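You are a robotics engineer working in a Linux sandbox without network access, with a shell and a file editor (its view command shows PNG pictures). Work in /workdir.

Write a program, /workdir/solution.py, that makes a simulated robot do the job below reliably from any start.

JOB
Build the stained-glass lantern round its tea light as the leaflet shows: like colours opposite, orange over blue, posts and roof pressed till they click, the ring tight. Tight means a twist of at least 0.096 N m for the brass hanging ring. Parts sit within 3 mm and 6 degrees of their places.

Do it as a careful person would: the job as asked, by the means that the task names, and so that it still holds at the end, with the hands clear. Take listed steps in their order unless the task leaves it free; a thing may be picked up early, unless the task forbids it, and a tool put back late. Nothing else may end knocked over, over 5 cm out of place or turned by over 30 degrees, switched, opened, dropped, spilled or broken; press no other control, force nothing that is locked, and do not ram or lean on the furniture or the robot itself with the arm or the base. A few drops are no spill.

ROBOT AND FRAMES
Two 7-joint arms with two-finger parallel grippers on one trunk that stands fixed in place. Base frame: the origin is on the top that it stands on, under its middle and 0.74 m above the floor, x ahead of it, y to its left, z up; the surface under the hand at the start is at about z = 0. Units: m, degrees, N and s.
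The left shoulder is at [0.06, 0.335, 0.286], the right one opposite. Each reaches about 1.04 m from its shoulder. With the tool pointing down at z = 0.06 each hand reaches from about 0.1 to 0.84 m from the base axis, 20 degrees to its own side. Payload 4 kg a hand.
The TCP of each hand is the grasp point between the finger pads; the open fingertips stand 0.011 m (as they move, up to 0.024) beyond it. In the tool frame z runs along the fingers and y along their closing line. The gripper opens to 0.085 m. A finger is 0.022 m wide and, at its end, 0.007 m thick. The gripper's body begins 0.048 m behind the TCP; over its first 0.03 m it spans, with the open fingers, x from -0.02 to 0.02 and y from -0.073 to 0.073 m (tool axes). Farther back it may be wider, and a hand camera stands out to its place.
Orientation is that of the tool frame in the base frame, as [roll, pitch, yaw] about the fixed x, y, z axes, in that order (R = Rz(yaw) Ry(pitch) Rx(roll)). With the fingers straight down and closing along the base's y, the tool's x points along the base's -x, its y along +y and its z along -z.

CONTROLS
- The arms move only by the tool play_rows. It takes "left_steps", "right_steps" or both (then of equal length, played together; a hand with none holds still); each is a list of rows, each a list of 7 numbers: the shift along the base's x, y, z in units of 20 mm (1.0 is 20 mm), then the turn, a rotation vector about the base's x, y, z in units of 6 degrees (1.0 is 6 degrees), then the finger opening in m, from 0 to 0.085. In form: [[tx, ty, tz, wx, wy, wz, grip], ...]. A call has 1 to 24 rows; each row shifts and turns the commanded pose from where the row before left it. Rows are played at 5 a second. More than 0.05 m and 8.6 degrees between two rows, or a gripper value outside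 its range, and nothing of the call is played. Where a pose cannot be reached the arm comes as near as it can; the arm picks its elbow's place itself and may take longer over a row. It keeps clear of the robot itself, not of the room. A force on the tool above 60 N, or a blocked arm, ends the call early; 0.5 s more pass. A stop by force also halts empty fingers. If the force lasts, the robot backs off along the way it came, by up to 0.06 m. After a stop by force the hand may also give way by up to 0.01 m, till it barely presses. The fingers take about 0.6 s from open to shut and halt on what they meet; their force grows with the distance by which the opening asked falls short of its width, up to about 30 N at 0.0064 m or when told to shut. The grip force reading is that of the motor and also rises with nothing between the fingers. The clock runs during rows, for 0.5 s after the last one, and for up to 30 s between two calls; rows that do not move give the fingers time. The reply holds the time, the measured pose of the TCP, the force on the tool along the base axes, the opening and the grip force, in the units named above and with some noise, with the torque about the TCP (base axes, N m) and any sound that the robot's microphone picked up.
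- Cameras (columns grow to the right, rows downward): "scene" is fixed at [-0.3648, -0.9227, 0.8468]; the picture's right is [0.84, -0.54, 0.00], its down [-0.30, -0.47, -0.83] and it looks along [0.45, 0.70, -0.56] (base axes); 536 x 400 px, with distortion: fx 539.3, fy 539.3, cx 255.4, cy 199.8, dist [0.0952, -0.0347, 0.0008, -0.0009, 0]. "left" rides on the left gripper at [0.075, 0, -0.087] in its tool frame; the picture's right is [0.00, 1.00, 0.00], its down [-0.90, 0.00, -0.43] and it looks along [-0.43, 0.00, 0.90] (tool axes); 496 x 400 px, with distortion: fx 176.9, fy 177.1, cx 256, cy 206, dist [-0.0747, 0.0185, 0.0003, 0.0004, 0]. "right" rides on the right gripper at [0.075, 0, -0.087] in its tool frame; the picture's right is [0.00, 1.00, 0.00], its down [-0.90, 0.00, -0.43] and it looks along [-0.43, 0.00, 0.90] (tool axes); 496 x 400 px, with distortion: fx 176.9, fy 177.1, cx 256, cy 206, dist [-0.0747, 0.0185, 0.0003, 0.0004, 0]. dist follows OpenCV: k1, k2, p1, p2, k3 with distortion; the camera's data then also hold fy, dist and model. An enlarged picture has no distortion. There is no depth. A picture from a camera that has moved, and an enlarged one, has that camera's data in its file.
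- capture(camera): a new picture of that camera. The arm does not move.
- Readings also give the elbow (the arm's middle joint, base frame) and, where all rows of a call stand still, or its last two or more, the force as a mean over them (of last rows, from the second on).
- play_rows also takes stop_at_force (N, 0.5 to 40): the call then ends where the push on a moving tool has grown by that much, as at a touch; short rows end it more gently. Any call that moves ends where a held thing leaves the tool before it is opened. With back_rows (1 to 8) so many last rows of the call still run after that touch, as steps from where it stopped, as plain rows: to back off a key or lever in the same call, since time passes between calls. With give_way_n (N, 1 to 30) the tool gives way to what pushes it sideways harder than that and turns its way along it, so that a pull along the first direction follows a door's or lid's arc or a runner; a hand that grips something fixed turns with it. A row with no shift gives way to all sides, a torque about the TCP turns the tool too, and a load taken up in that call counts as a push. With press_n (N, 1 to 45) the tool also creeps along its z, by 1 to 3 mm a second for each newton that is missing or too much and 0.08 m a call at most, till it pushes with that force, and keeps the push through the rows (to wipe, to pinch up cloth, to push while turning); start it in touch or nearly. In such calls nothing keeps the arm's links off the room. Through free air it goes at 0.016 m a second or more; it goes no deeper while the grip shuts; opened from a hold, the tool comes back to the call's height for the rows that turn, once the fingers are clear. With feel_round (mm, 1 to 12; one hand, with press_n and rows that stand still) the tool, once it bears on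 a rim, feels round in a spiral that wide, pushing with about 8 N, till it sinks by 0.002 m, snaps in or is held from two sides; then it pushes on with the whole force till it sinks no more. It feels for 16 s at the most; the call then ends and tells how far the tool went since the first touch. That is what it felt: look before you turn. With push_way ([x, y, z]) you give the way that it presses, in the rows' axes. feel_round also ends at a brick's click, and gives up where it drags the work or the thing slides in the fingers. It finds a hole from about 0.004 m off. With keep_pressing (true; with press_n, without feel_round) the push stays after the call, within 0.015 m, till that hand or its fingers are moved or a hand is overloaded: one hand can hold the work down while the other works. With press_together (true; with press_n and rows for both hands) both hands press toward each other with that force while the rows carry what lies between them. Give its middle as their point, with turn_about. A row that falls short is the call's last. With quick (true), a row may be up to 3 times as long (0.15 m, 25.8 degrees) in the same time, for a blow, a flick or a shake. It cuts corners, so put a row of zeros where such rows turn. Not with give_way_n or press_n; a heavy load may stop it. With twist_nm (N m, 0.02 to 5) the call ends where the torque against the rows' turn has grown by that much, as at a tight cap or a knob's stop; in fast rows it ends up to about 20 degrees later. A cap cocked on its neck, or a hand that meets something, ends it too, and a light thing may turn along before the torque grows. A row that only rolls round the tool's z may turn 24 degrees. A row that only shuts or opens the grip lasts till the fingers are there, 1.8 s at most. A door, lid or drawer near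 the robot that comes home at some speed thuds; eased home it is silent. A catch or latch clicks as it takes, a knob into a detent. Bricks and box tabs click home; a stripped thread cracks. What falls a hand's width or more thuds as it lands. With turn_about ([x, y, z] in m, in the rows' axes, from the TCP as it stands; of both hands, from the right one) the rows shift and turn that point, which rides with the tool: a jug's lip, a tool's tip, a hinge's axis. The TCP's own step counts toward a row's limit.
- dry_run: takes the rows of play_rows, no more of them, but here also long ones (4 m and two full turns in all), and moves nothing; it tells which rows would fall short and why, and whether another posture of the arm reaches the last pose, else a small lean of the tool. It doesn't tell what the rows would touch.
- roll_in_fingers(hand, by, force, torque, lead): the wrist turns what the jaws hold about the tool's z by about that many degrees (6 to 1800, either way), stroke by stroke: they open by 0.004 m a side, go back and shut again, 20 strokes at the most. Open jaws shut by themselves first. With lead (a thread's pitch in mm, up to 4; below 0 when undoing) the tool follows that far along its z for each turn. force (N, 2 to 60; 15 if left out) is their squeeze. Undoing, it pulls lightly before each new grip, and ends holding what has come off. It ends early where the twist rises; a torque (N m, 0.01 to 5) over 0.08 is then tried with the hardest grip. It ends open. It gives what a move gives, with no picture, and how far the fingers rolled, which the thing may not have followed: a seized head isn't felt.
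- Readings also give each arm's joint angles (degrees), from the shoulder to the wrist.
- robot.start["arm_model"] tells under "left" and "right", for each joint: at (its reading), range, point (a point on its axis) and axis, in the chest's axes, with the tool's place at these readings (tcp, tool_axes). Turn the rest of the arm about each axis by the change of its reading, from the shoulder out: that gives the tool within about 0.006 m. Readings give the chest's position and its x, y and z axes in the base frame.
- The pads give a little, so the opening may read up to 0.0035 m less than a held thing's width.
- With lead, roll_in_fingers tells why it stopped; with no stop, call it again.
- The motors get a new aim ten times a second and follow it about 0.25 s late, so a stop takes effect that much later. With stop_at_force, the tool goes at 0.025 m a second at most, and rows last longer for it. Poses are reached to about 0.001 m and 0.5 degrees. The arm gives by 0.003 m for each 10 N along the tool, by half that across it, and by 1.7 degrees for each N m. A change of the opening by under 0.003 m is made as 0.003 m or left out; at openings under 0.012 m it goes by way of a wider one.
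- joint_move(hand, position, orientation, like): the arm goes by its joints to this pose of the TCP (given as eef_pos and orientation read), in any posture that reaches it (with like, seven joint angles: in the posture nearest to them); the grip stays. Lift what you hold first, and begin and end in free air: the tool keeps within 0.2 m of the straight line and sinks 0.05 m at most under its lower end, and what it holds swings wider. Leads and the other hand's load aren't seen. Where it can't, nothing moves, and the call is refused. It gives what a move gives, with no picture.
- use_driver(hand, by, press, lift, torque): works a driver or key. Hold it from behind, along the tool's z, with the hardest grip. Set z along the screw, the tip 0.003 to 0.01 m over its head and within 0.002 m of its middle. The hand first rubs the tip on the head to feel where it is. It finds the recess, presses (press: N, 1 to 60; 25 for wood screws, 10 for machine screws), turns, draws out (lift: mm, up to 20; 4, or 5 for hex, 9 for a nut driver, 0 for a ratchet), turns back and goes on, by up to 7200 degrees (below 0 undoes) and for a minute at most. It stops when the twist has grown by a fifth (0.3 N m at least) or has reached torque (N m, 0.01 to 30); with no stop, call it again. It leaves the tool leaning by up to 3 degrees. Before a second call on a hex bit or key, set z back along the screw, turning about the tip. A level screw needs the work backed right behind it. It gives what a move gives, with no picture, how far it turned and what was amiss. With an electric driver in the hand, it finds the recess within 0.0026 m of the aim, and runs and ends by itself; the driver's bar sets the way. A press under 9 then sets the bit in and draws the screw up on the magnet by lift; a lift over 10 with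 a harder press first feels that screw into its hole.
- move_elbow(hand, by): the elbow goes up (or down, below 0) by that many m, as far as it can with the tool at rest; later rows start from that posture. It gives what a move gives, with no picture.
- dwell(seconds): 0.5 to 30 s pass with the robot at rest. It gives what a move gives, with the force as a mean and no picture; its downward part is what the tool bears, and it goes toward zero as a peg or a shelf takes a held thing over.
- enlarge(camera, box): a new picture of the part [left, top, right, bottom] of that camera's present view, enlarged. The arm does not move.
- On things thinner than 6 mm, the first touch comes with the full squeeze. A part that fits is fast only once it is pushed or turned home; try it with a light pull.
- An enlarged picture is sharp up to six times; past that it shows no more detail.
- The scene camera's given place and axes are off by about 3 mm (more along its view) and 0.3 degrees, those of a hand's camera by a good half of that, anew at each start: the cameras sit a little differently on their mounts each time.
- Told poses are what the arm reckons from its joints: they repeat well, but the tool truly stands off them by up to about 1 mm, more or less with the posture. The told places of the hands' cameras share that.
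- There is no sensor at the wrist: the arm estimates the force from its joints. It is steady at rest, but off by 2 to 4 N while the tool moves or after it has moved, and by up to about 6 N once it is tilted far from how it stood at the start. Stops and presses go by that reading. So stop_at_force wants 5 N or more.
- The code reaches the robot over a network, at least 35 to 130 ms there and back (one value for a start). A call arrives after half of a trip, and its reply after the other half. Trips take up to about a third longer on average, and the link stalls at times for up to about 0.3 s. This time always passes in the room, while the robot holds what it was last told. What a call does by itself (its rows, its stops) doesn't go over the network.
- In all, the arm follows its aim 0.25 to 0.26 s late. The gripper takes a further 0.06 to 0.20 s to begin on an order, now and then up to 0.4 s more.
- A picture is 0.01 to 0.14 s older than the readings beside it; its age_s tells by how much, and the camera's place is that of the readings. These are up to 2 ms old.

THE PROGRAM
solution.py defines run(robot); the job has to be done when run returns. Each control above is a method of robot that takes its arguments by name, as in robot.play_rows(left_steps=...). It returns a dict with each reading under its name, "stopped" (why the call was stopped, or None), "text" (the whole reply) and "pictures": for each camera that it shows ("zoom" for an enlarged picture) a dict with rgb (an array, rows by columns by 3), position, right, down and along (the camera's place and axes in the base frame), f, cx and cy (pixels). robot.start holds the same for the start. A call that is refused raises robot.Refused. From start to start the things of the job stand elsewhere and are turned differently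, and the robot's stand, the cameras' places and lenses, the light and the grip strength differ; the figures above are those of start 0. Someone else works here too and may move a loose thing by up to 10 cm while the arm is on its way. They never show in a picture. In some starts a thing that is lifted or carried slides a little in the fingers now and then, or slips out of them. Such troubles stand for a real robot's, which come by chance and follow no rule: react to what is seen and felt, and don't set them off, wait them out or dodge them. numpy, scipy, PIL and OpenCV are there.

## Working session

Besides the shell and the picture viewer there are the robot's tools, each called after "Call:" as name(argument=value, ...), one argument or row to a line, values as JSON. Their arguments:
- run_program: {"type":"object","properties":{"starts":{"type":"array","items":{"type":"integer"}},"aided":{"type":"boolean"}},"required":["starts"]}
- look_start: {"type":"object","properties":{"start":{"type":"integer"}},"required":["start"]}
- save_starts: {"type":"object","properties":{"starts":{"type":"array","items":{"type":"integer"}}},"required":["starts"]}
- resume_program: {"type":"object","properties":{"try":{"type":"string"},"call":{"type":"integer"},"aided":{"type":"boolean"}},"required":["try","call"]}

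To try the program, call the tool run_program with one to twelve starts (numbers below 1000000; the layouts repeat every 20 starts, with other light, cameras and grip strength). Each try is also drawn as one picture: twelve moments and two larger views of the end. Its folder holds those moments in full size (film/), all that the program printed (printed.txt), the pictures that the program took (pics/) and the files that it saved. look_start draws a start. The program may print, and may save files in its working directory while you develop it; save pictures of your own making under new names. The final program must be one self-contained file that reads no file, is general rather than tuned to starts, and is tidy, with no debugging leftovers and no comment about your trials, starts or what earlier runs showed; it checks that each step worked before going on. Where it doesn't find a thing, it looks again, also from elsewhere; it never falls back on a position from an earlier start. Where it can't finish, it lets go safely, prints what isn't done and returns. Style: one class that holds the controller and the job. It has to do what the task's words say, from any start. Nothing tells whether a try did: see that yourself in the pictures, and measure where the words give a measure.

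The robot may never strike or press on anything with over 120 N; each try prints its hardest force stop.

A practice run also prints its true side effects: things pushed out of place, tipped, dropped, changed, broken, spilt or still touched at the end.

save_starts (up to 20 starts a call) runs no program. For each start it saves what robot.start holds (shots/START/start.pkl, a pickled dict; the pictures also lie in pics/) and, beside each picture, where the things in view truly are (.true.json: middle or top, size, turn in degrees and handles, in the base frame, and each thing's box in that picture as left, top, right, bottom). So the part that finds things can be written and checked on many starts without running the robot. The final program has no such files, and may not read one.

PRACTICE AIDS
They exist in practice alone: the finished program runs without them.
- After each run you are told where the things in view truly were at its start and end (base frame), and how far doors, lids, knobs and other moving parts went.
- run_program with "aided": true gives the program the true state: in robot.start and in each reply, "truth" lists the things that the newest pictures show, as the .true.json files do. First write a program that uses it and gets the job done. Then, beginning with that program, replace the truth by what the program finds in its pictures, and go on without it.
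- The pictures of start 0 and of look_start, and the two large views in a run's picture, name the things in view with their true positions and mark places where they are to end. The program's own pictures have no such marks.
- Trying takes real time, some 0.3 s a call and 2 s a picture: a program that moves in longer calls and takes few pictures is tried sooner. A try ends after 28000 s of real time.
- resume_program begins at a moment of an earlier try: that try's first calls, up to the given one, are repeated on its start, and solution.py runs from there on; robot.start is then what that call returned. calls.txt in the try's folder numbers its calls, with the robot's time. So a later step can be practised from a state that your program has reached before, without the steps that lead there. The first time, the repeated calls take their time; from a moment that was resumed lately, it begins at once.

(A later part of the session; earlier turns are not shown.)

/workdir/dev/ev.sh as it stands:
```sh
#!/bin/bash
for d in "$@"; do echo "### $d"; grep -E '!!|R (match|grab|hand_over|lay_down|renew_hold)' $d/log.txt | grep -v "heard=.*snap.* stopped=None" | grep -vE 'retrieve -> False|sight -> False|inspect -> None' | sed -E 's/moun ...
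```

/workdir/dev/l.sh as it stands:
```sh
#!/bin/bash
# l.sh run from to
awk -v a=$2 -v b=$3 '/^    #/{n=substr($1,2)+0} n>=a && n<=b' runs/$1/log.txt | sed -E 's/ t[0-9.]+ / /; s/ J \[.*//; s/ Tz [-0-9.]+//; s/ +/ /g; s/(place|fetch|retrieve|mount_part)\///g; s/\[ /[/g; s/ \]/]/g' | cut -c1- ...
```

Call:
run_program(
  starts=[200,201,202,203,204,205,206,207,208,209,210,211],
  aided=false,
)

```text
start 200: the program ran to its end; ended at 979 s after 736 calls; force stops 0; side effects: none; picture: runs/028_start200/film.png
truly, at the start (base frame, m): white tea light middle [0.32, 0.2, 0.023], turned -90.0 degrees; tall blue pane middle [0.213, 0.065, 0.045], turned 0.0 degrees; grey glazing bar middle [0.213, 0.245, 0.028], turned 0.0 degrees; short orange pane middle [0.213, -0.165, 0.035], turned 0.0 degrees; tall blue pane middle [0.213, 0.11, 0.045], turned 0.0 degrees; grey glazing bar middle [0.213, 0.285, 0.028], turned 0.0 degrees; short orange pane middle [0.213, -0.21, 0.035], turned 0.0 degrees; tall green pane middle [0.213, 0.155, 0.045], turned 0.0 degrees; grey glazing bar middle [0.213, 0.325, 0.028], turned 0.0 degrees; short red pane middle [0.213, -0.255, 0.035], turned 0.0 degrees; tall green pane middle [0.213, 0.2, 0.045], turned 0.0 degrees; grey glazing bar middle [0.213, 0.365, 0.028], turned 0.0 degrees; short red pane middle [0.213, -0.3, 0.035], turned 0.0 degrees; grooved lantern post middle [0.273, -0.365, 0.073], turned -90.0 degrees; grooved lantern post middle [0.273, -0.425, 0.073], turned -90.0 degrees; grooved lantern post middle [0.217, -0.365, 0.073], turned -90.0 degrees
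truly, at the end (base frame, m): white tea light middle [0.229, -0.051, 0.037], turned -90.0 degrees; tall blue pane middle [0.188, -0.05, 0.059], turned 90.0 degrees; grey glazing bar middle [0.272, -0.051, 0.09], turned 90.0 degrees; short orange pane middle [0.188, -0.05, 0.111], turned -91.0 degrees; tall blue pane middle [0.272, -0.051, 0.059], turned 90.0 degrees; grey glazing bar middle [0.188, -0.05, 0.09], turned 90.0 degrees; short orange pane middle [0.272, -0.05, 0.111], turned -90.0 degrees; tall green pane middle [0.23, -0.008, 0.059], turned -1.0 degrees; grey glazing bar middle [0.23, -0.092, 0.09], turned 0.0 degrees; short red pane middle [0.23, -0.092, 0.111], turned 0.0 degrees; tall green pane middle [0.229, -0.092, 0.059], turned 0.0 degrees; grey glazing bar middle [0.231, -0.008, 0.09], turned -1.0 degrees; grooved lantern post middle [0.188, -0.008, 0.077], turned -91.0 degrees; grooved lantern post middle [0.272, -0.092, 0.077], turned -91.0 degrees; grooved lantern post middle [0.188, -0.092, 0.077], turned -90.0 degrees; copper lantern roof middle [0.23, -0.05, 0.158], turned -90.0 degrees
The lantern is built.
t 978.6 calls 736 pictures 173 clicks 5

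start 201: the program ran to its end; ended at 1160 s after 881 calls; force stops 0; side effects: none; picture: runs/028_start201/film.png
truly, at the start (base frame, m): white tea light middle [0.32, 0.2, 0.023], turned -90.0 degrees; tall blue pane middle [0.213, 0.065, 0.045], turned 0.0 degrees; grey glazing bar middle [0.213, 0.245, 0.028], turned 0.0 degrees; short orange pane middle [0.213, -0.165, 0.035], turned 0.0 degrees; tall blue pane middle [0.213, 0.11, 0.045], turned 0.0 degrees; grey glazing bar middle [0.213, 0.285, 0.028], turned 0.0 degrees; short orange pane middle [0.213, -0.21, 0.035], turned 0.0 degrees; tall green pane middle [0.213, 0.155, 0.045], turned 0.0 degrees; grey glazing bar middle [0.213, 0.325, 0.028], turned 0.0 degrees; short red pane middle [0.213, -0.255, 0.035], turned 0.0 degrees; tall green pane middle [0.213, 0.2, 0.045], turned 0.0 degrees; grey glazing bar middle [0.213, 0.365, 0.028], turned 0.0 degrees; short red pane middle [0.213, -0.3, 0.035], turned 0.0 degrees; grooved lantern post middle [0.273, -0.365, 0.073], turned -90.0 degrees; grooved lantern post middle [0.273, -0.425, 0.073], turned -90.0 degrees; grooved lantern post middle [0.217, -0.365, 0.073], turned -90.0 degrees
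truly, at the end (base frame, m): white tea light middle [0.23, -0.05, 0.037], turned -91.0 degrees; tall blue pane middle [0.188, -0.049, 0.059], turned 89.0 degrees; grey glazing bar middle [0.272, -0.05, 0.09], turned 90.0 degrees; short orange pane middle [0.188, -0.049, 0.111], turned -91.0 degrees; tall blue pane middle [0.272, -0.05, 0.059], turned 89.0 degrees; grey glazing bar middle [0.188, -0.049, 0.09], turned 89.0 degrees; short orange pane middle [0.272, -0.05, 0.111], turned -90.0 degrees; tall green pane middle [0.23, -0.008, 0.059], turned 0.0 degrees; grey glazing bar middle [0.229, -0.092, 0.09], turned -1.0 degrees; short red pane middle [0.23, -0.092, 0.111], turned -1.0 degrees; tall green pane middle [0.229, -0.092, 0.059], turned 0.0 degrees; grey glazing bar middle [0.23, -0.008, 0.09], turned 0.0 degrees; grooved lantern post middle [0.188, -0.008, 0.077], turned -90.0 degrees; grooved lantern post middle [0.272, -0.092, 0.077], turned -93.0 degrees; grooved lantern post middle [0.188, -0.092, 0.077], turned -88.0 degrees; copper lantern roof middle [0.23, -0.05, 0.158], turned 180.0 degrees
The lantern is built.
t 1160.1 calls 881 pictures 191 clicks 5

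start 202: the program ran to its end; ended at 898 s after 700 calls; force stops 0; side effects: none; picture: runs/028_start202/film.png
truly, at the start (base frame, m): white tea light middle [0.32, 0.2, 0.023], turned -90.0 degrees; tall blue pane middle [0.213, 0.065, 0.045], turned 0.0 degrees; grey glazing bar middle [0.213, 0.245, 0.028], turned 0.0 degrees; short orange pane middle [0.213, -0.165, 0.035], turned 0.0 degrees; tall blue pane middle [0.213, 0.11, 0.045], turned 0.0 degrees; grey glazing bar middle [0.213, 0.285, 0.028], turned 0.0 degrees; short orange pane middle [0.213, -0.21, 0.035], turned 0.0 degrees; tall green pane middle [0.213, 0.155, 0.045], turned 0.0 degrees; grey glazing bar middle [0.213, 0.325, 0.028], turned 0.0 degrees; short red pane middle [0.213, -0.255, 0.035], turned 0.0 degrees; tall green pane middle [0.213, 0.2, 0.045], turned 0.0 degrees; grey glazing bar middle [0.213, 0.365, 0.028], turned 0.0 degrees; short red pane middle [0.213, -0.3, 0.035], turned 0.0 degrees; grooved lantern post middle [0.273, -0.365, 0.073], turned -90.0 degrees; grooved lantern post middle [0.273, -0.425, 0.073], turned -90.0 degrees; grooved lantern post middle [0.217, -0.365, 0.073], turned -90.0 degrees
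truly, at the end (base frame, m): white tea light middle [0.231, -0.05, 0.037], turned -89.0 degrees; tall blue pane middle [0.188, -0.05, 0.059], turned 90.0 degrees; grey glazing bar middle [0.272, -0.051, 0.09], turned 90.0 degrees; short orange pane middle [0.188, -0.05, 0.111], turned -90.0 degrees; tall blue pane middle [0.272, -0.051, 0.059], turned 90.0 degrees; grey glazing bar middle [0.189, -0.05, 0.09], turned 90.0 degrees; short orange pane middle [0.272, -0.051, 0.111], turned -90.0 degrees; tall green pane middle [0.231, -0.008, 0.059], turned 0.0 degrees; grey glazing bar middle [0.23, -0.092, 0.09], turned 0.0 degrees; short red pane middle [0.23, -0.092, 0.111], turned 0.0 degrees; tall green pane middle [0.23, -0.092, 0.059], turned 0.0 degrees; grey glazing bar middle [0.231, -0.008, 0.09], turned 0.0 degrees; grooved lantern post middle [0.189, -0.008, 0.077], turned -90.0 degrees; grooved lantern post middle [0.272, -0.092, 0.077], turned -90.0 degrees; grooved lantern post middle [0.188, -0.092, 0.077], turned -90.0 degrees; copper lantern roof middle [0.23, -0.05, 0.158], turned -90.0 degrees
The lantern is built.
t 897.8 calls 700 pictures 169 clicks 5

start 203: the program ran to its end; ended at 985 s after 744 calls; force stops 0; side effects: none; picture: runs/028_start203/film.png
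truly, at the start (base frame, m): white tea light middle [0.32, 0.2, 0.023], turned -90.0 degrees; tall blue pane middle [0.213, 0.065, 0.045], turned 0.0 degrees; grey glazing bar middle [0.213, 0.245, 0.028], turned 0.0 degrees; short orange pane middle [0.213, -0.165, 0.035], turned 0.0 degrees; tall blue pane middle [0.213, 0.11, 0.045], turned 0.0 degrees; grey glazing bar middle [0.213, 0.285, 0.028], turned 0.0 degrees; short orange pane middle [0.213, -0.21, 0.035], turned 0.0 degrees; tall green pane middle [0.213, 0.155, 0.045], turned 0.0 degrees; grey glazing bar middle [0.213, 0.325, 0.028], turned 0.0 degrees; short red pane middle [0.213, -0.255, 0.035], turned 0.0 degrees; tall green pane middle [0.213, 0.2, 0.045], turned 0.0 degrees; grey glazing bar middle [0.213, 0.365, 0.028], turned 0.0 degrees; short red pane middle [0.213, -0.3, 0.035], turned 0.0 degrees; grooved lantern post middle [0.273, -0.365, 0.073], turned -90.0 degrees; grooved lantern post middle [0.273, -0.425, 0.073], turned -90.0 degrees; grooved lantern post middle [0.217, -0.365, 0.073], turned -90.0 degrees
truly, at the end (base frame, m): white tea light middle [0.231, -0.05, 0.037], turned -90.0 degrees; tall blue pane middle [0.188, -0.05, 0.059], turned 89.0 degrees; grey glazing bar middle [0.272, -0.051, 0.09], turned 89.0 degrees; short orange pane middle [0.188, -0.05, 0.111], turned -90.0 degrees; tall blue pane middle [0.272, -0.05, 0.059], turned 89.0 degrees; grey glazing bar middle [0.188, -0.05, 0.09], turned 89.0 degrees; short orange pane middle [0.272, -0.051, 0.111], turned -90.0 degrees; tall green pane middle [0.23, -0.008, 0.059], turned -1.0 degrees; grey glazing bar middle [0.23, -0.092, 0.09], turned -1.0 degrees; short red pane middle [0.229, -0.092, 0.111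], turned -1.0 degrees; tall green pane middle [0.23, -0.092, 0.059], turned -1.0 degrees; grey glazing bar middle [0.231, -0.008, 0.09], turned -1.0 degrees; grooved lantern post middle [0.272, -0.092, 0.077], turned -90.0 degrees; grooved lantern post middle [0.188, -0.092, 0.077], turned -90.0 degrees; copper lantern roof middle [0.23, -0.05, 0.158], turned -91.0 degrees; brass hanging ring middle [0.23, -0.05, 0.202], turned -1.0 degrees
The lantern is built.
t 985.0 calls 744 pictures 176 clicks 5

start 204: the program ran to its end; ended at 936 s after 735 calls; force stops 0; side effects: none; picture: runs/028_start204/film.png
truly, at the start (base frame, m): white tea light middle [0.32, 0.2, 0.023], turned -90.0 degrees; tall blue pane middle [0.213, 0.065, 0.045], turned 0.0 degrees; grey glazing bar middle [0.213, 0.245, 0.028], turned 0.0 degrees; short orange pane middle [0.213, -0.165, 0.035], turned 0.0 degrees; tall blue pane middle [0.213, 0.11, 0.045], turned 0.0 degrees; grey glazing bar middle [0.213, 0.285, 0.028], turned 0.0 degrees; short orange pane middle [0.213, -0.21, 0.035], turned 0.0 degrees; tall green pane middle [0.213, 0.155, 0.045], turned 0.0 degrees; grey glazing bar middle [0.213, 0.325, 0.028], turned 0.0 degrees; short red pane middle [0.213, -0.255, 0.035], turned 0.0 degrees; tall green pane middle [0.213, 0.2, 0.045], turned 0.0 degrees; grey glazing bar middle [0.213, 0.365, 0.028], turned 0.0 degrees; short red pane middle [0.213, -0.3, 0.035], turned 0.0 degrees; grooved lantern post middle [0.273, -0.365, 0.073], turned -90.0 degrees; grooved lantern post middle [0.273, -0.425, 0.073], turned -90.0 degrees; grooved lantern post middle [0.217, -0.365, 0.073], turned -90.0 degrees
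truly, at the end (base frame, m): white tea light middle [0.23, -0.049, 0.037], turned -90.0 degrees; tall blue pane middle [0.188, -0.05, 0.059], turned 90.0 degrees; grey glazing bar middle [0.272, -0.05, 0.09], turned 90.0 degrees; short orange pane middle [0.188, -0.05, 0.111], turned -90.0 degrees; tall blue pane middle [0.272, -0.05, 0.059], turned 90.0 degrees; grey glazing bar middle [0.188, -0.049, 0.09], turned 90.0 degrees; short orange pane middle [0.272, -0.05, 0.111], turned -90.0 degrees; tall green pane middle [0.231, -0.008, 0.059], turned 0.0 degrees; grey glazing bar middle [0.229, -0.092, 0.09], turned -1.0 degrees; short red pane middle [0.229, -0.092, 0.111], turned -1.0 degrees; tall green pane middle [0.23, -0.092, 0.059], turned -1.0 degrees; grey glazing bar middle [0.23, -0.008, 0.09], turned 0.0 degrees; short red pane middle [0.23, -0.008, 0.111], turned -1.0 degrees; grooved lantern post middle [0.272, -0.092, 0.077], turned -91.0 degrees; grooved lantern post middle [0.188, -0.091, 0.077], turned -91.0 degrees; copper lantern roof middle [0.23, -0.05, 0.158], turned -90.0 degrees
The lantern is built.
t 935.9 calls 735 pictures 176 clicks 5

start 205: the program ran to its end; ended at 1052 s after 796 calls; force stops 0; side effects: none; picture: runs/028_start205/film.png
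truly, at the start (base frame, m): white tea light middle [0.32, 0.2, 0.023], turned -90.0 degrees; tall blue pane middle [0.213, 0.065, 0.045], turned 0.0 degrees; grey glazing bar middle [0.213, 0.245, 0.028], turned 0.0 degrees; short orange pane middle [0.213, -0.165, 0.035], turned 0.0 degrees; tall blue pane middle [0.213, 0.11, 0.045], turned 0.0 degrees; grey glazing bar middle [0.213, 0.285, 0.028], turned 0.0 degrees; short orange pane middle [0.213, -0.21, 0.035], turned 0.0 degrees; tall green pane middle [0.213, 0.155, 0.045], turned 0.0 degrees; grey glazing bar middle [0.213, 0.325, 0.028], turned 0.0 degrees; short red pane middle [0.213, -0.255, 0.035], turned 0.0 degrees; tall green pane middle [0.213, 0.2, 0.045], turned 0.0 degrees; grey glazing bar middle [0.213, 0.365, 0.028], turned 0.0 degrees; short red pane middle [0.213, -0.3, 0.035], turned 0.0 degrees; grooved lantern post middle [0.273, -0.365, 0.073], turned -90.0 degrees; grooved lantern post middle [0.273, -0.425, 0.073], turned -90.0 degrees; grooved lantern post middle [0.217, -0.365, 0.073], turned -90.0 degrees
truly, at the end (base frame, m): white tea light middle [0.23, -0.05, 0.037], turned -90.0 degrees; tall blue pane middle [0.188, -0.05, 0.059], turned 90.0 degrees; grey glazing bar middle [0.272, -0.051, 0.09], turned 89.0 degrees; short orange pane middle [0.188, -0.05, 0.111], turned -90.0 degrees; tall blue pane middle [0.272, -0.05, 0.059], turned 89.0 degrees; grey glazing bar middle [0.188, -0.05, 0.09], turned 90.0 degrees; short orange pane middle [0.272, -0.051, 0.111], turned -90.0 degrees; tall green pane middle [0.231, -0.008, 0.059], turned 0.0 degrees; grey glazing bar middle [0.23, -0.092, 0.09], turned 0.0 degrees; short red pane middle [0.23, -0.093, 0.111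], turned 0.0 degrees; tall green pane middle [0.23, -0.092, 0.059], turned -1.0 degrees; grey glazing bar middle [0.231, -0.009, 0.09], turned 0.0 degrees; short red pane middle [0.23, -0.009, 0.111], turned 0.0 degrees; grooved lantern post middle [0.272, -0.008, 0.077], turned -91.0 degrees; grooved lantern post middle [0.188, -0.008, 0.077], turned -90.0 degrees; grooved lantern post middle [0.272, -0.093, 0.077], turned -91.0 degrees
The lantern is built.
t 1052.1 calls 796 pictures 185 clicks 5

start 206: the program ran to its end; ended at 970 s after 725 calls; force stops 0; side effects: none; picture: runs/028_start206/film.png
truly, at the start (base frame, m): white tea light middle [0.32, 0.2, 0.023], turned -90.0 degrees; tall blue pane middle [0.213, 0.065, 0.045], turned 0.0 degrees; grey glazing bar middle [0.213, 0.245, 0.028], turned 0.0 degrees; short orange pane middle [0.213, -0.165, 0.035], turned 0.0 degrees; tall blue pane middle [0.213, 0.11, 0.045], turned 0.0 degrees; grey glazing bar middle [0.213, 0.285, 0.028], turned 0.0 degrees; short orange pane middle [0.213, -0.21, 0.035], turned 0.0 degrees; tall green pane middle [0.213, 0.155, 0.045], turned 0.0 degrees; grey glazing bar middle [0.213, 0.325, 0.028], turned 0.0 degrees; short red pane middle [0.213, -0.255, 0.035], turned 0.0 degrees; tall green pane middle [0.213, 0.2, 0.045], turned 0.0 degrees; grey glazing bar middle [0.213, 0.365, 0.028], turned 0.0 degrees; short red pane middle [0.213, -0.3, 0.035], turned 0.0 degrees; grooved lantern post middle [0.273, -0.365, 0.073], turned -90.0 degrees; grooved lantern post middle [0.273, -0.425, 0.073], turned -90.0 degrees; grooved lantern post middle [0.217, -0.365, 0.073], turned -90.0 degrees
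truly, at the end (base frame, m): white tea light middle [0.23, -0.05, 0.037], turned -90.0 degrees; tall blue pane middle [0.188, -0.05, 0.059], turned 90.0 degrees; grey glazing bar middle [0.272, -0.051, 0.09], turned 90.0 degrees; short orange pane middle [0.188, -0.05, 0.111], turned -90.0 degrees; tall blue pane middle [0.272, -0.051, 0.059], turned 90.0 degrees; grey glazing bar middle [0.188, -0.05, 0.09], turned 90.0 degrees; short orange pane middle [0.272, -0.05, 0.111], turned -91.0 degrees; tall green pane middle [0.231, -0.008, 0.059], turned 0.0 degrees; grey glazing bar middle [0.229, -0.092, 0.09], turned 0.0 degrees; short red pane middle [0.23, -0.092, 0.111], turned 0.0 degrees; tall green pane middle [0.23, -0.092, 0.059], turned 0.0 degrees; grey glazing bar middle [0.23, -0.008, 0.09], turned -1.0 degrees; short red pane middle [0.23, -0.008, 0.111], turned 0.0 degrees; grooved lantern post middle [0.272, -0.008, 0.077], turned -90.0 degrees; grooved lantern post middle [0.272, -0.092, 0.077], turned -90.0 degrees; grooved lantern post middle [0.188, -0.092, 0.077], turned -90.0 degrees
The lantern is built.
t 970.2 calls 725 pictures 173 clicks 5

start 207: the program ran to its end; ended at 1029 s after 739 calls; force stops 0; side effects: none; picture: runs/028_start207/film.png
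truly, at the start (base frame, m): white tea light middle [0.32, 0.2, 0.023], turned -90.0 degrees; tall blue pane middle [0.213, 0.065, 0.045], turned 0.0 degrees; grey glazing bar middle [0.213, 0.245, 0.028], turned 0.0 degrees; short orange pane middle [0.213, -0.165, 0.035], turned 0.0 degrees; tall blue pane middle [0.213, 0.11, 0.045], turned 0.0 degrees; grey glazing bar middle [0.213, 0.285, 0.028], turned 0.0 degrees; short orange pane middle [0.213, -0.21, 0.035], turned 0.0 degrees; tall green pane middle [0.213, 0.155, 0.045], turned 0.0 degrees; grey glazing bar middle [0.213, 0.325, 0.028], turned 0.0 degrees; short red pane middle [0.213, -0.255, 0.035], turned 0.0 degrees; tall green pane middle [0.213, 0.2, 0.045], turned 0.0 degrees; grey glazing bar middle [0.213, 0.365, 0.028], turned 0.0 degrees; short red pane middle [0.213, -0.3, 0.035], turned 0.0 degrees; grooved lantern post middle [0.273, -0.365, 0.073], turned -90.0 degrees; grooved lantern post middle [0.273, -0.425, 0.073], turned -90.0 degrees; grooved lantern post middle [0.217, -0.365, 0.073], turned -90.0 degrees
truly, at the end (base frame, m): white tea light middle [0.23, -0.05, 0.037], turned -90.0 degrees; tall blue pane middle [0.188, -0.049, 0.059], turned 90.0 degrees; grey glazing bar middle [0.273, -0.05, 0.09], turned 90.0 degrees; short orange pane middle [0.189, -0.05, 0.111], turned -90.0 degrees; tall blue pane middle [0.272, -0.049, 0.059], turned 90.0 degrees; grey glazing bar middle [0.189, -0.05, 0.09], turned 90.0 degrees; short orange pane middle [0.273, -0.05, 0.111], turned -90.0 degrees; tall green pane middle [0.231, -0.008, 0.059], turned 0.0 degrees; grey glazing bar middle [0.23, -0.091, 0.09], turned 0.0 degrees; short red pane middle [0.23, -0.091, 0.111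], turned 0.0 degrees; tall green pane middle [0.23, -0.091, 0.059], turned 0.0 degrees; grey glazing bar middle [0.23, -0.007, 0.09], turned 0.0 degrees; short red pane middle [0.231, -0.007, 0.111], turned 0.0 degrees; grooved lantern post middle [0.273, -0.008, 0.077], turned -89.0 degrees; grooved lantern post middle [0.272, -0.092, 0.077], turned -89.0 degrees; grooved lantern post middle [0.188, -0.092, 0.077], turned -89.0 degrees
The lantern is built.
t 1029.1 calls 739 pictures 175 clicks 5

start 208: the program ran to its end; ended at 970 s after 750 calls; force stops 0; side effects: none; picture: runs/028_start208/film.png
truly, at the start (base frame, m): white tea light middle [0.32, 0.2, 0.023], turned -90.0 degrees; tall blue pane middle [0.213, 0.065, 0.045], turned 0.0 degrees; grey glazing bar middle [0.213, 0.245, 0.028], turned 0.0 degrees; short orange pane middle [0.213, -0.165, 0.035], turned 0.0 degrees; tall blue pane middle [0.213, 0.11, 0.045], turned 0.0 degrees; grey glazing bar middle [0.213, 0.285, 0.028], turned 0.0 degrees; short orange pane middle [0.213, -0.21, 0.035], turned 0.0 degrees; tall green pane middle [0.213, 0.155, 0.045], turned 0.0 degrees; grey glazing bar middle [0.213, 0.325, 0.028], turned 0.0 degrees; short red pane middle [0.213, -0.255, 0.035], turned 0.0 degrees; tall green pane middle [0.213, 0.2, 0.045], turned 0.0 degrees; grey glazing bar middle [0.213, 0.365, 0.028], turned 0.0 degrees; short red pane middle [0.213, -0.3, 0.035], turned 0.0 degrees; grooved lantern post middle [0.273, -0.365, 0.073], turned -90.0 degrees; grooved lantern post middle [0.273, -0.425, 0.073], turned -90.0 degrees; grooved lantern post middle [0.217, -0.365, 0.073], turned -90.0 degrees
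truly, at the end (base frame, m): white tea light middle [0.23, -0.05, 0.037], turned -91.0 degrees; tall blue pane middle [0.188, -0.05, 0.059], turned 90.0 degrees; grey glazing bar middle [0.272, -0.051, 0.09], turned 90.0 degrees; short orange pane middle [0.188, -0.05, 0.111], turned -91.0 degrees; tall blue pane middle [0.272, -0.051, 0.059], turned 90.0 degrees; grey glazing bar middle [0.188, -0.05, 0.09], turned 90.0 degrees; short orange pane middle [0.272, -0.05, 0.111], turned -90.0 degrees; tall green pane middle [0.23, -0.008, 0.059], turned -1.0 degrees; grey glazing bar middle [0.229, -0.092, 0.09], turned -1.0 degrees; short red pane middle [0.229, -0.092, 0.111], turned 0.0 degrees; tall green pane middle [0.23, -0.092, 0.059], turned 0.0 degrees; grey glazing bar middle [0.231, -0.008, 0.09], turned -1.0 degrees; short red pane middle [0.23, -0.008, 0.111], turned 0.0 degrees; grooved lantern post middle [0.272, -0.008, 0.077], turned -91.0 degrees; grooved lantern post middle [0.272, -0.092, 0.077], turned -91.0 degrees; grooved lantern post middle [0.188, -0.092, 0.077], turned -91.0 degrees
The lantern is built.
t 970.2 calls 750 pictures 177 clicks 5

start 209: the program ran to its end; ended at 988 s after 766 calls; force stops 0; side effects: none; picture: runs/028_start209/film.png
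truly, at the start (base frame, m): white tea light middle [0.32, 0.2, 0.023], turned -90.0 degrees; tall blue pane middle [0.213, 0.065, 0.045], turned 0.0 degrees; grey glazing bar middle [0.213, 0.245, 0.028], turned 0.0 degrees; short orange pane middle [0.213, -0.165, 0.035], turned 0.0 degrees; tall blue pane middle [0.213, 0.11, 0.045], turned 0.0 degrees; grey glazing bar middle [0.213, 0.285, 0.028], turned 0.0 degrees; short orange pane middle [0.213, -0.21, 0.035], turned 0.0 degrees; tall green pane middle [0.213, 0.155, 0.045], turned 0.0 degrees; grey glazing bar middle [0.213, 0.325, 0.028], turned 0.0 degrees; short red pane middle [0.213, -0.255, 0.035], turned 0.0 degrees; tall green pane middle [0.213, 0.2, 0.045], turned 0.0 degrees; grey glazing bar middle [0.213, 0.365, 0.028], turned 0.0 degrees; short red pane middle [0.213, -0.3, 0.035], turned 0.0 degrees; grooved lantern post middle [0.273, -0.365, 0.073], turned -90.0 degrees; grooved lantern post middle [0.273, -0.425, 0.073], turned -90.0 degrees; grooved lantern post middle [0.217, -0.365, 0.073], turned -90.0 degrees
truly, at the end (base frame, m): white tea light middle [0.23, -0.05, 0.037], turned -79.0 degrees; tall blue pane middle [0.188, -0.05, 0.059], turned 90.0 degrees; grey glazing bar middle [0.273, -0.05, 0.09], turned 90.0 degrees; short orange pane middle [0.189, -0.05, 0.111], turned -90.0 degrees; tall blue pane middle [0.272, -0.05, 0.059], turned 90.0 degrees; grey glazing bar middle [0.189, -0.05, 0.09], turned 90.0 degrees; short orange pane middle [0.272, -0.05, 0.111], turned -90.0 degrees; tall green pane middle [0.231, -0.007, 0.059], turned 0.0 degrees; grey glazing bar middle [0.23, -0.091, 0.09], turned 0.0 degrees; short red pane middle [0.23, -0.091, 0.111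], turned 0.0 degrees; tall green pane middle [0.23, -0.092, 0.059], turned 0.0 degrees; grey glazing bar middle [0.23, -0.008, 0.09], turned 0.0 degrees; short red pane middle [0.231, -0.008, 0.111], turned 0.0 degrees; grooved lantern post middle [0.272, -0.008, 0.077], turned -90.0 degrees; grooved lantern post middle [0.188, -0.007, 0.077], turned -90.0 degrees; grooved lantern post middle [0.272, -0.092, 0.077], turned -90.0 degrees
The lantern is built.
t 987.6 calls 766 pictures 187 clicks 5

start 210: the program ran to its end; ended at 922 s after 712 calls; force stops 0; side effects: none; picture: runs/028_start210/film.png
truly, at the start (base frame, m): white tea light middle [0.32, 0.2, 0.023], turned -90.0 degrees; tall blue pane middle [0.213, 0.065, 0.045], turned 0.0 degrees; grey glazing bar middle [0.213, 0.245, 0.028], turned 0.0 degrees; short orange pane middle [0.213, -0.165, 0.035], turned 0.0 degrees; tall blue pane middle [0.213, 0.11, 0.045], turned 0.0 degrees; grey glazing bar middle [0.213, 0.285, 0.028], turned 0.0 degrees; short orange pane middle [0.213, -0.21, 0.035], turned 0.0 degrees; tall green pane middle [0.213, 0.155, 0.045], turned 0.0 degrees; grey glazing bar middle [0.213, 0.325, 0.028], turned 0.0 degrees; short red pane middle [0.213, -0.255, 0.035], turned 0.0 degrees; tall green pane middle [0.213, 0.2, 0.045], turned 0.0 degrees; grey glazing bar middle [0.213, 0.365, 0.028], turned 0.0 degrees; short red pane middle [0.213, -0.3, 0.035], turned 0.0 degrees; grooved lantern post middle [0.273, -0.365, 0.073], turned -90.0 degrees; grooved lantern post middle [0.273, -0.425, 0.073], turned -90.0 degrees; grooved lantern post middle [0.217, -0.365, 0.073], turned -90.0 degrees
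truly, at the end (base frame, m): white tea light middle [0.23, -0.05, 0.037], turned -89.0 degrees; tall blue pane middle [0.188, -0.049, 0.059], turned 90.0 degrees; grey glazing bar middle [0.272, -0.049, 0.09], turned 90.0 degrees; short orange pane middle [0.188, -0.049, 0.111], turned -90.0 degrees; tall blue pane middle [0.272, -0.049, 0.059], turned 90.0 degrees; grey glazing bar middle [0.188, -0.049, 0.09], turned 90.0 degrees; short orange pane middle [0.272, -0.049, 0.111], turned -90.0 degrees; tall green pane middle [0.23, -0.007, 0.059], turned 0.0 degrees; grey glazing bar middle [0.23, -0.092, 0.09], turned 0.0 degrees; short red pane middle [0.229, -0.092, 0.111], turned 0.0 degrees; tall green pane middle [0.23, -0.092, 0.059], turned 0.0 degrees; grey glazing bar middle [0.229, -0.008, 0.09], turned 0.0 degrees; short red pane middle [0.229, -0.008, 0.111], turned 0.0 degrees; grooved lantern post middle [0.272, -0.008, 0.077], turned -89.0 degrees; grooved lantern post middle [0.272, -0.092, 0.077], turned -90.0 degrees; grooved lantern post middle [0.188, -0.091, 0.077], turned -90.0 degrees
The lantern is built.
t 921.8 calls 712 pictures 170 clicks 5

start 211: the program ran to its end; ended at 961 s after 741 calls; force stops 0; side effects: none; picture: runs/028_start211/film.png
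truly, at the start (base frame, m): white tea light middle [0.32, 0.2, 0.023], turned -90.0 degrees; tall blue pane middle [0.213, 0.065, 0.045], turned 0.0 degrees; grey glazing bar middle [0.213, 0.245, 0.028], turned 0.0 degrees; short orange pane middle [0.213, -0.165, 0.035], turned 0.0 degrees; tall blue pane middle [0.213, 0.11, 0.045], turned 0.0 degrees; grey glazing bar middle [0.213, 0.285, 0.028], turned 0.0 degrees; short orange pane middle [0.213, -0.21, 0.035], turned 0.0 degrees; tall green pane middle [0.213, 0.155, 0.045], turned 0.0 degrees; grey glazing bar middle [0.213, 0.325, 0.028], turned 0.0 degrees; short red pane middle [0.213, -0.255, 0.035], turned 0.0 degrees; tall green pane middle [0.213, 0.2, 0.045], turned 0.0 degrees; grey glazing bar middle [0.213, 0.365, 0.028], turned 0.0 degrees; short red pane middle [0.213, -0.3, 0.035], turned 0.0 degrees; grooved lantern post middle [0.273, -0.365, 0.073], turned -90.0 degrees; grooved lantern post middle [0.273, -0.425, 0.073], turned -90.0 degrees; grooved lantern post middle [0.217, -0.365, 0.073], turned -90.0 degrees
truly, at the end (base frame, m): white tea light middle [0.231, -0.05, 0.037], turned -90.0 degrees; tall blue pane middle [0.188, -0.05, 0.059], turned 90.0 degrees; grey glazing bar middle [0.272, -0.05, 0.09], turned 90.0 degrees; short orange pane middle [0.189, -0.05, 0.111], turned -90.0 degrees; tall blue pane middle [0.273, -0.05, 0.059], turned 90.0 degrees; grey glazing bar middle [0.189, -0.05, 0.09], turned 90.0 degrees; short orange pane middle [0.272, -0.05, 0.111], turned -90.0 degrees; tall green pane middle [0.23, -0.008, 0.059], turned 0.0 degrees; grey glazing bar middle [0.23, -0.092, 0.09], turned 0.0 degrees; short red pane middle [0.23, -0.092, 0.111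], turned 0.0 degrees; tall green pane middle [0.23, -0.092, 0.059], turned 0.0 degrees; grey glazing bar middle [0.23, -0.008, 0.09], turned 0.0 degrees; grooved lantern post middle [0.272, -0.092, 0.077], turned -90.0 degrees; grooved lantern post middle [0.188, -0.092, 0.077], turned -90.0 degrees; copper lantern roof middle [0.231, -0.05, 0.158], turned -90.0 degrees; brass hanging ring middle [0.231, -0.05, 0.202], turned 0.0 degrees
The lantern is built.
t 960.9 calls 741 pictures 177 clicks 5
```

```bash
cd /workdir; W=150 dev/ev.sh runs/028_start2* | cut -c1-150
```

```text
### runs/028_start200
 !! #237 t313.0 step 6 place/insert/sink heard=pop clicks=3 stopped=None
 !! #409 step 13 insert -> False
 R renew_hold -> None #417 t 569.6
 !! #430 t585.2 step 13 place/insert/sink heard=pop clicks=3 stopped=None
 !! #453 t617.7 step 14 place/insert/sink heard=pop clicks=3 stopped=None
### runs/028_start201
 !! #169 step 4 slide 13.9
 !! #326 t434.1 step 9 place/insert/sink heard=pop clicks=3 stopped=None
 !! #420 step 13 insert -> False
 R renew_hold -> None #428 t 581.2
 !! #482 step 15 insert -> False
 R renew_hold -> None #490 t 668.2
 !! #505 t685.1 step 15 place/insert heard=pop clicks=3 stopped=None
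 !! #506 t686.4 step 15 place/insert/sink heard=snap clicks=4 stopped=stopped in row 2 (right hand): the force on the tool changed by as much as was a
 !! #507 t687.3 step 15 place/insert heard=pop clicks=3 stopped=None
 !! #508 t688.6 step 15 place/insert/sink heard=snap clicks=4 stopped=stopped in row 2 (right hand): the force on the tool changed by as much as was a
 !! #509 t689.5 step 15 place/insert heard=pop, pop clicks=2 stopped=None
 !! #512 step 15 insert -> False
 R renew_hold -> None #520 t 708.1
 !! #603 t809.4 step 17 place/secure/prod/press heard=pop clicks=3 stopped=None
 !! #605 step 17 secure -> False
 !! #626 step 17 insert -> False
 R lay_down -> [326. 100. 26.5] #632 t 846.8
 !! #647 t866.1 step 17 place/reseat_posts/prod/press heard=pop clicks=2 stopped=None
### runs/028_start202
### runs/028_start203
 !! #176 t230.6 step 4 place/secure/press/ease_off heard=pop clicks=3 stopped=None
 !! #176 step 4 secure -> False
 R renew_hold -> None #182 t 245.8
 !! #458 step 14 insert -> False
 R renew_hold -> None #466 t 631.7
### runs/028_start204
 !! #440 step 13 insert -> False
 R renew_hold -> None #448 t 571.0
### runs/028_start205
 !! #240 step 7 insert -> False
 R renew_hold -> None #248 t 336.2
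 !! #276 step 8 insert -> False
 R renew_hold -> None #284 t 385.9
 !! #288 step 8 insert -> False
 R renew_hold -> None #296 t 402.0
 !! #382 step 11 slide 1.4
 !! #475 step 14 insert -> False
 R renew_hold -> None #483 t 650.3
 !! #489 t658.6 step 14 place/insert/line_up heard=pop clicks=3 stopped=None
 !! #494 t662.5 step 14 place/insert/line_up heard=pop clicks=3 stopped=None
 !! #497 t666.8 step 14 place/insert/sink heard=pop, pop clicks=2 stopped=stopped in row 7 (right hand): the force on the tool changed by as much as w
 !! #499 t668.6 step 14 place/insert/sink heard=pop clicks=2 stopped=stopped in row 3 (right hand): the force on the tool changed by as much as was as
 !! #501 t670.5 step 14 place/insert/sink heard=pop clicks=2 stopped=stopped in row 3 (right hand): the force on the tool changed by as much as was as
 !! #503 t672.4 step 14 place/insert/sink heard=pop clicks=2 stopped=stopped in row 3 (right hand): the force on the tool changed by as much as was as
 !! #505 step 14 insert -> False
 R renew_hold -> None #513 t 689.2
 !! #648 step 18 swivel 8.0
### runs/028_start206
### runs/028_start207
 !! #399 step 13 insert -> False
 R renew_hold -> None #407 t 579.8
 !! #442 step 14 insert -> False
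 R renew_hold -> None #450 t 649.0
 !! #459 t661.1 step 14 place/insert/sink heard=pop clicks=3 stopped=None
 !! #472 t678.5 step 14 reseat_posts/prod/press/ease_off heard=pop clicks=2 stopped=None
 !! #475 t683.5 step 14 reseat_posts/prod heard=snap clicks=4 stopped=stopped in row 6 (right hand): the force on the tool changed by as much as was a
### runs/028_start208
 !! #167 step 4 slide 2.1
 !! #247 step 7 insert -> False
 R renew_hold -> None #255 t 342.0
 !! #367 step 11 slide 0.6
 !! #410 step 12 slide 1.6
 !! #438 step 13 insert -> False
 R renew_hold -> None #446 t 586.9
### runs/028_start209
 !! #46 step 0 insert -> False
 !! #109 step 2 slide 3.7
 !! #229 step 6 insert -> False
 R renew_hold -> None #237 t 306.1
 !! #241 step 6 insert -> False
 R renew_hold -> None #249 t 326.2
 !! #281 step 7 insert -> False
 R renew_hold -> None #289 t 381.2
 !! #487 step 14 insert -> False
 R renew_hold -> None #495 t 650.1
### runs/028_start210
 !! #72 step 1 slide 1.7
### runs/028_start211
 !! #327 t422.1 step 9 place/insert heard=pop clicks=3 stopped=None
 !! #527 t692.4 step 17 place/sight/travel clicks=4 stopped=stopped in row 4 (right hand): the held thing left the tool
```

View /workdir/runs/028_start211/film.png

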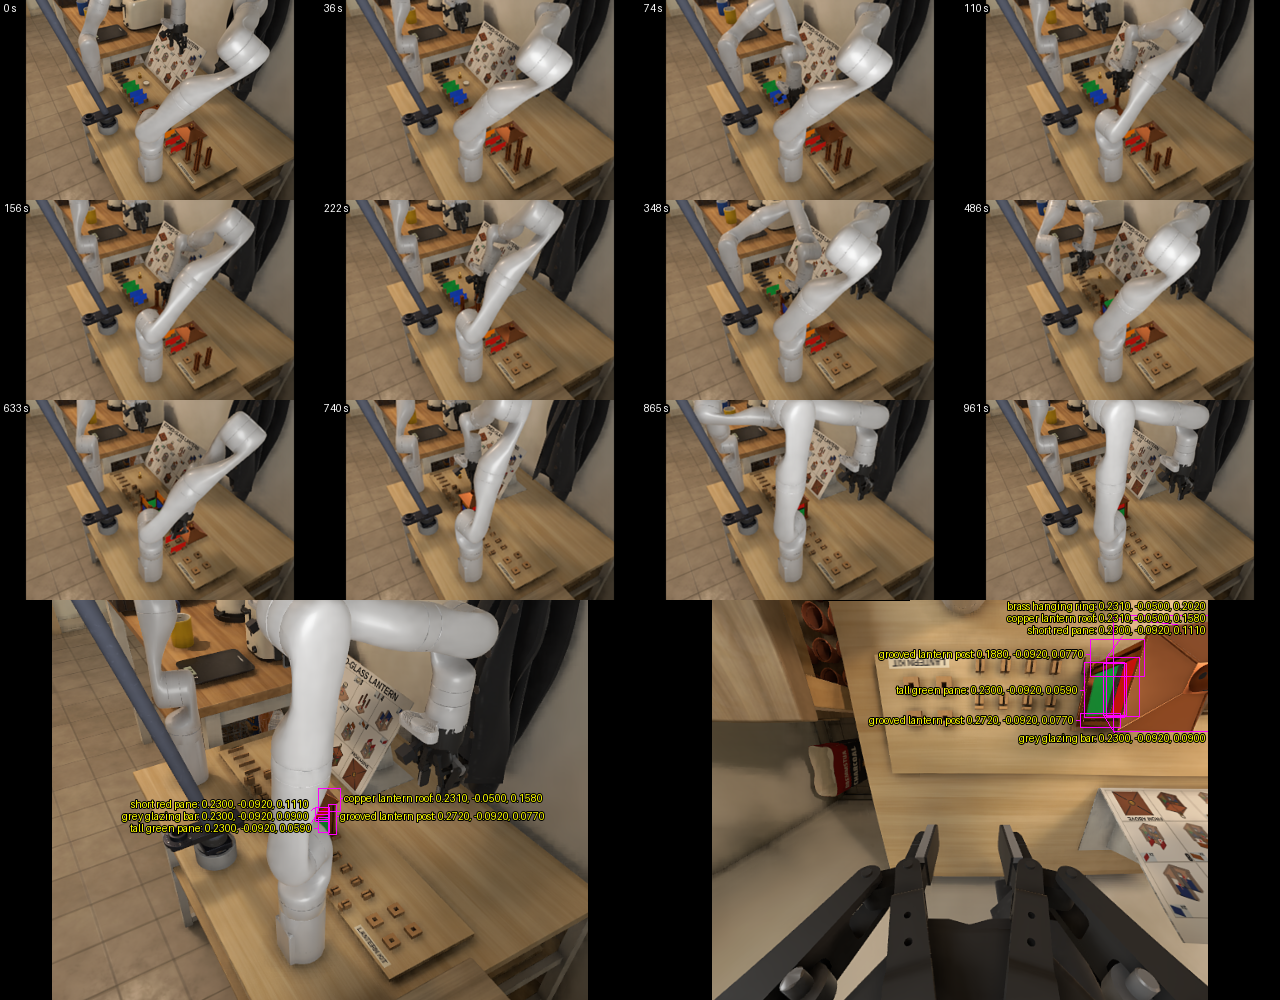

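```bash
cd /workdir; W=165 dev/l.sh 028_start205 468 524 | sed -E 's/insert\///; s/ op [0-9.]+//; s/tcp \[[^]]*\] //' | grep -v 'heard=' 
```

```text
 #468 pick/close_on r n1 F[1.1, 2.3, -1.4]
 #469 pick/close_on/set_grip r n1 F[0.9, 2.9, -2.1]
 M p107_14_check_hold q=0.55 at [213.35 -165.03 14.6] yaw 0.4 change [0.92 -0.13 0. 0. 0. 0.]
 #471 pick/take_up r n6 foot [213.05 -164.63 41.2] rot [0.19 -0. 0.43] F[0.7, 1.9, -3.0]
 R fetch -> None #471 t 630.6
 #472 sight/travel r n20 foot [229.73 -91.78 160.] rot [0.15 0. -89.93] F[1.2, 1.2, -0.6]
 M p108_14_sight q=0.60 at [230.01 -50.28 28.6] yaw 0.1 change [-0.09 0.04 0. 0. 0. 0.05]
 #474 insert r n2 foot [187.28 -50.35 161.] rot [-0.22 0.22 -90.] F[2.9, 0.7, -2.9]
 !! #475 step 14 insert -> False
 #476 sink r n1 foot [187.38 -50.65 161.2] rot [-0.22 0.22 -90.] F[2.5, 0.2, -3.3]
 S sink left 0.6
 R clear_spot [326. 100. 14.6]
 #477 renew_hold/travel r n18 foot [326.22 99.8 41.8] rot [-0.09 -0.1 0.03] F[2.2, 2.1, -0.2]
 #478 renew_hold/sink r n15 foot [326.65 99.8 14.5] rot [-0.09 -0. 0.03] F[1.3, 2.3, 1.3]
 S sink left 0.9
 #479 renew_hold/set_grip r n1 F[1.6, 2.8, -1.3]
 #480 renew_hold r n2 F[1.7, 2.0, -1.1]
 #481 renew_hold/set_grip r n1 F[1.6, 2.2, -1.0]
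 M p110_14_check_hold q=0.59 at [325.79 99.61 14.6] yaw 0.0 change [-0.21 -0.12 0. 0. 0. 0.]
 #483 renew_hold/take_up r n6 foot [325.69 99.11 41.5] rot [0.19 -0. 0.03] F[0.9, 1.9, -3.0]
 R renew_hold -> None #483 t 650.3
 #484 sight/travel r n20 foot [228.92 -88.96 175.81] rot [-0.14 0.45 -89.66] F[2.1, 2.8, -2.2]
 M p111_14_sight q=0.59 at [230.12 -50.14 28.6] yaw 0.1 change [0.11 0.13 0. 0. 0. 0.03]
 #486 insert r n2 foot [188.23 -49.99 160.6] rot [-0.07 0.07 -90.17] F[3.1, 1.1, -0.7]
 #488 line_up r n3 foot [187.9 -49.29 139.1] rot [-0.07 0.07 -89.67] F[0.5, 1.9, -1.6]
 #489 line_up r n1 foot [188.3 -50.79 137.1] rot [-0.07 0.07 -89.67] F[1.2, 1.5, -1.7]
 #490 line_up r n1 foot [188.1 -50.59 135.4] rot [-0.07 0.07 -89.67] F[1.5, 1.1, -2.1]
 #491 line_up r n1 foot [188.13 -49.92 134.11] rot [0. 0.15 -90.07] F[2.3, 0.8, -2.0]
 #492 line_up r n1 foot [188.23 -50.12 135.41] rot [0. 0.15 -90.17] F[2.0, 1.4, -2.3]
 #493 line_up r n1 foot [188.49 -50.22 134.31] rot [0.08 0.08 -90.1] F[2.4, 1.5, -1.7]
 #494 line_up r n1 foot [187.63 -50.92 135.01] rot [0. 0.15 -90.17] F[2.7, 1.9, -2.1]
 #495 line_up r n1 foot [188.39 -50.09 133.8] rot [-0. -0. -90.1] F[2.4, 2.0, -0.3]
 #496 sink r n5 foot [188.13 -49.89 129.5] rot [-0.07 0.07 -90.17] F[2.4, 2.7, -1.8]
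 S sink left -0.1
 #497 sink r n10 foot [188.29 -49.72 109.91] rot [0.08 0.08 -90.1] F[2.9, 0.2, -1.5]
 S sink left 19.3
 #498 insert r n1 foot [187.69 -50.52 112.11] rot [0.08 0.08 -90.1] F[3.1, 0.6, -3.6]
 #499 sink r n6 foot [188.19 -50.12 110.11] rot [0.08 0.08 -90.1] F[1.1, 0.8, -1.3]
 S sink left 19.5
 #500 insert r n1 foot [188.33 -49.52 112.11] rot [0. 0.15 -90.07] F[1.4, 0.4, -3.7]
 #501 sink r n6 foot [188.49 -49.02 110.11] rot [0.08 0.08 -90.1] F[1.2, 0.9, -1.6]
 S sink left 19.5
 #502 insert r n1 foot [188.43 -50.32 112.01] rot [0. 0.15 -90.07] F[1.2, 1.2, -3.3]
 #503 sink r n6 foot [188.89 -49.92 110.01] rot [0.08 0.08 -90.1] F[1.9, 0.9, -0.3]
 S sink left 19.4
 #504 insert r n1 foot [187.29 -50.12 112.11] rot [0.08 0.08 -90.1] F[3.1, 0.9, -0.9]
 #505 sink r n6 foot [187.39 -49.32 110.11] rot [0.08 0.08 -90.1] F[3.3, 1.5, -1.0]
 S sink left 19.5
 !! #505 step 14 insert -> False
 #506 sink r n11 foot [187.29 -50.19 160.2] rot [-0. -0. -90.1] F[2.5, 2.9, -4.4]
 S sink left -0.4
 R clear_spot [326. 100. 14.6]
 #507 renew_hold/travel r n18 foot [325.09 100.26 42.3] rot [0.09 -0. -0.23] F[3.8, 1.6, -2.4]
 #508 renew_hold/sink r n15 foot [325.96 100.59 34.51] rot [0.28 0.2 -0.3] F[2.8, 2.0, -2.2]
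 S sink left 20.9
 #509 renew_hold/set_grip r n1 F[2.8, 2.2, -2.8]
 #510 renew_hold r n5 F[2.2, 3.0, -1.1]
 #511 renew_hold/set_grip r n1 F[2.1, 3.1, -1.0]
 M p113_14_check_hold q=0.60 at [327.17 100.03 14.6] yaw 0.2 change [1.17 -0.15 0. 0. 0. 0.]
 #513 renew_hold/take_up r n6 foot [326.67 99.57 42.5] rot [0.19 -0. 0.23] F[3.3, 2.7, -4.2]
 R renew_hold -> None #513 t 689.2
 #514 sight/travel r n20 foot [229.23 -90.17 190.9] rot [-0.15 0.15 -90.03] F[2.6, 2.3, -1.6]
 M p114_14_sight q=0.57 at [229.92 -50.16 28.6] yaw 0.1 change [-0.2 -0.02 0. 0. 0. -0.06]
 #516 insert r n2 foot [187.45 -50.31 159.8] rot [0.08 0.08 -89.9] F[2.8, -0.4, -0.9]
 #518 line_up r n3 foot [188.69 -50.61 139.3] rot [0. 0.15 -89.97] F[2.9, 1.8, -0.2]
 #519 line_up r n1 foot [187.99 -49.7 137.39] rot [0.14 -0.45 -89.94] F[2.9, 1.2, 0.1]
 #520 line_up r n1 foot [188.1 -50.1 135.99] rot [0.14 -0.45 -90.04] F[2.0, 2.2, 0.2]
 #521 line_up r n1 foot [187.2 -50.5 134.69] rot [0.14 -0.45 -90.04] F[2.0, 2.2, 0.4]
 #522 line_up r n1 foot [188.09 -49.5 135.89] rot [0.14 -0.45 -89.94] F[2.8, 2.3, -0.7]
 #523 line_up r n1 foot [187.4 -50.5 134.39] rot [0.14 -0.45 -90.04] F[3.4, 1.1, 0.0]
 #524 line_up r n1 foot [189. -49.8 135.89] rot [0.14 -0.45 -90.04] F[3.3, 1.4, -1.1]
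```

```bash
cd /workdir; for d in runs/028_start2*; do awk -v d=${d#runs/028_start} '/insert -> False/{st=$4; c=$2} /renew_hold\/sink/{f=1} f&&/S sink left/{printf "%s step %s %s left %s; ", d, st, c, $4; f=0} END{print ""}' $d/log.txt; done; python3 - <<'EOF'
import cv2,numpy as np,glob
fs=['runs/028_start205/p107_14_check_hold.png']+sorted(glob.glob('runs/028_start205/p109*png'))+sorted(glob.glob('runs/028_start205/p110*png'))+sorted(glob.glob('runs/028_start205/p112*png'))
print(fs)
ims=[cv2.imread(f)[:390,:480] for f in fs]
cv2.imwrite('/tmp/a.png',np.vstack([np.hstack(ims[:2]),np.hstack(ims[2:])]))
EOF
```

```text
200 step 13 #409 left 1.2; 
201 step 13 #420 left 5.7; 201 step 15 #482 left 21.6; 201 step 15 #512 left 4.6; 

203 step   left 12.0; 203 step 14 #458 left 5.9; 
204 step 13 #440 left 0.8; 
205 step 7 #240 left 17.3; 205 step 8 #276 left 6.8; 205 step 8 #288 left 9.2; 205 step 14 #475 left 0.9; 205 step 14 #505 left 20.9; 

207 step 13 #399 left 0.5; 207 step 14 #442 left 0.5; 
208 step 7 #247 left 0.9; 208 step 13 #438 left 13.7; 
209 step 6 #229 left 4.9; 209 step 6 #241 left 0.8; 209 step 7 #281 left 16.7; 209 step 14 #487 left 11.8; 


['runs/028_start205/p107_14_check_hold.png', 'runs/028_start205/p109_14_pane_unmoved.png', 'runs/028_start205/p110_14_check_hold.png', 'runs/028_start205/p112_14_pane_unmoved.png']
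```

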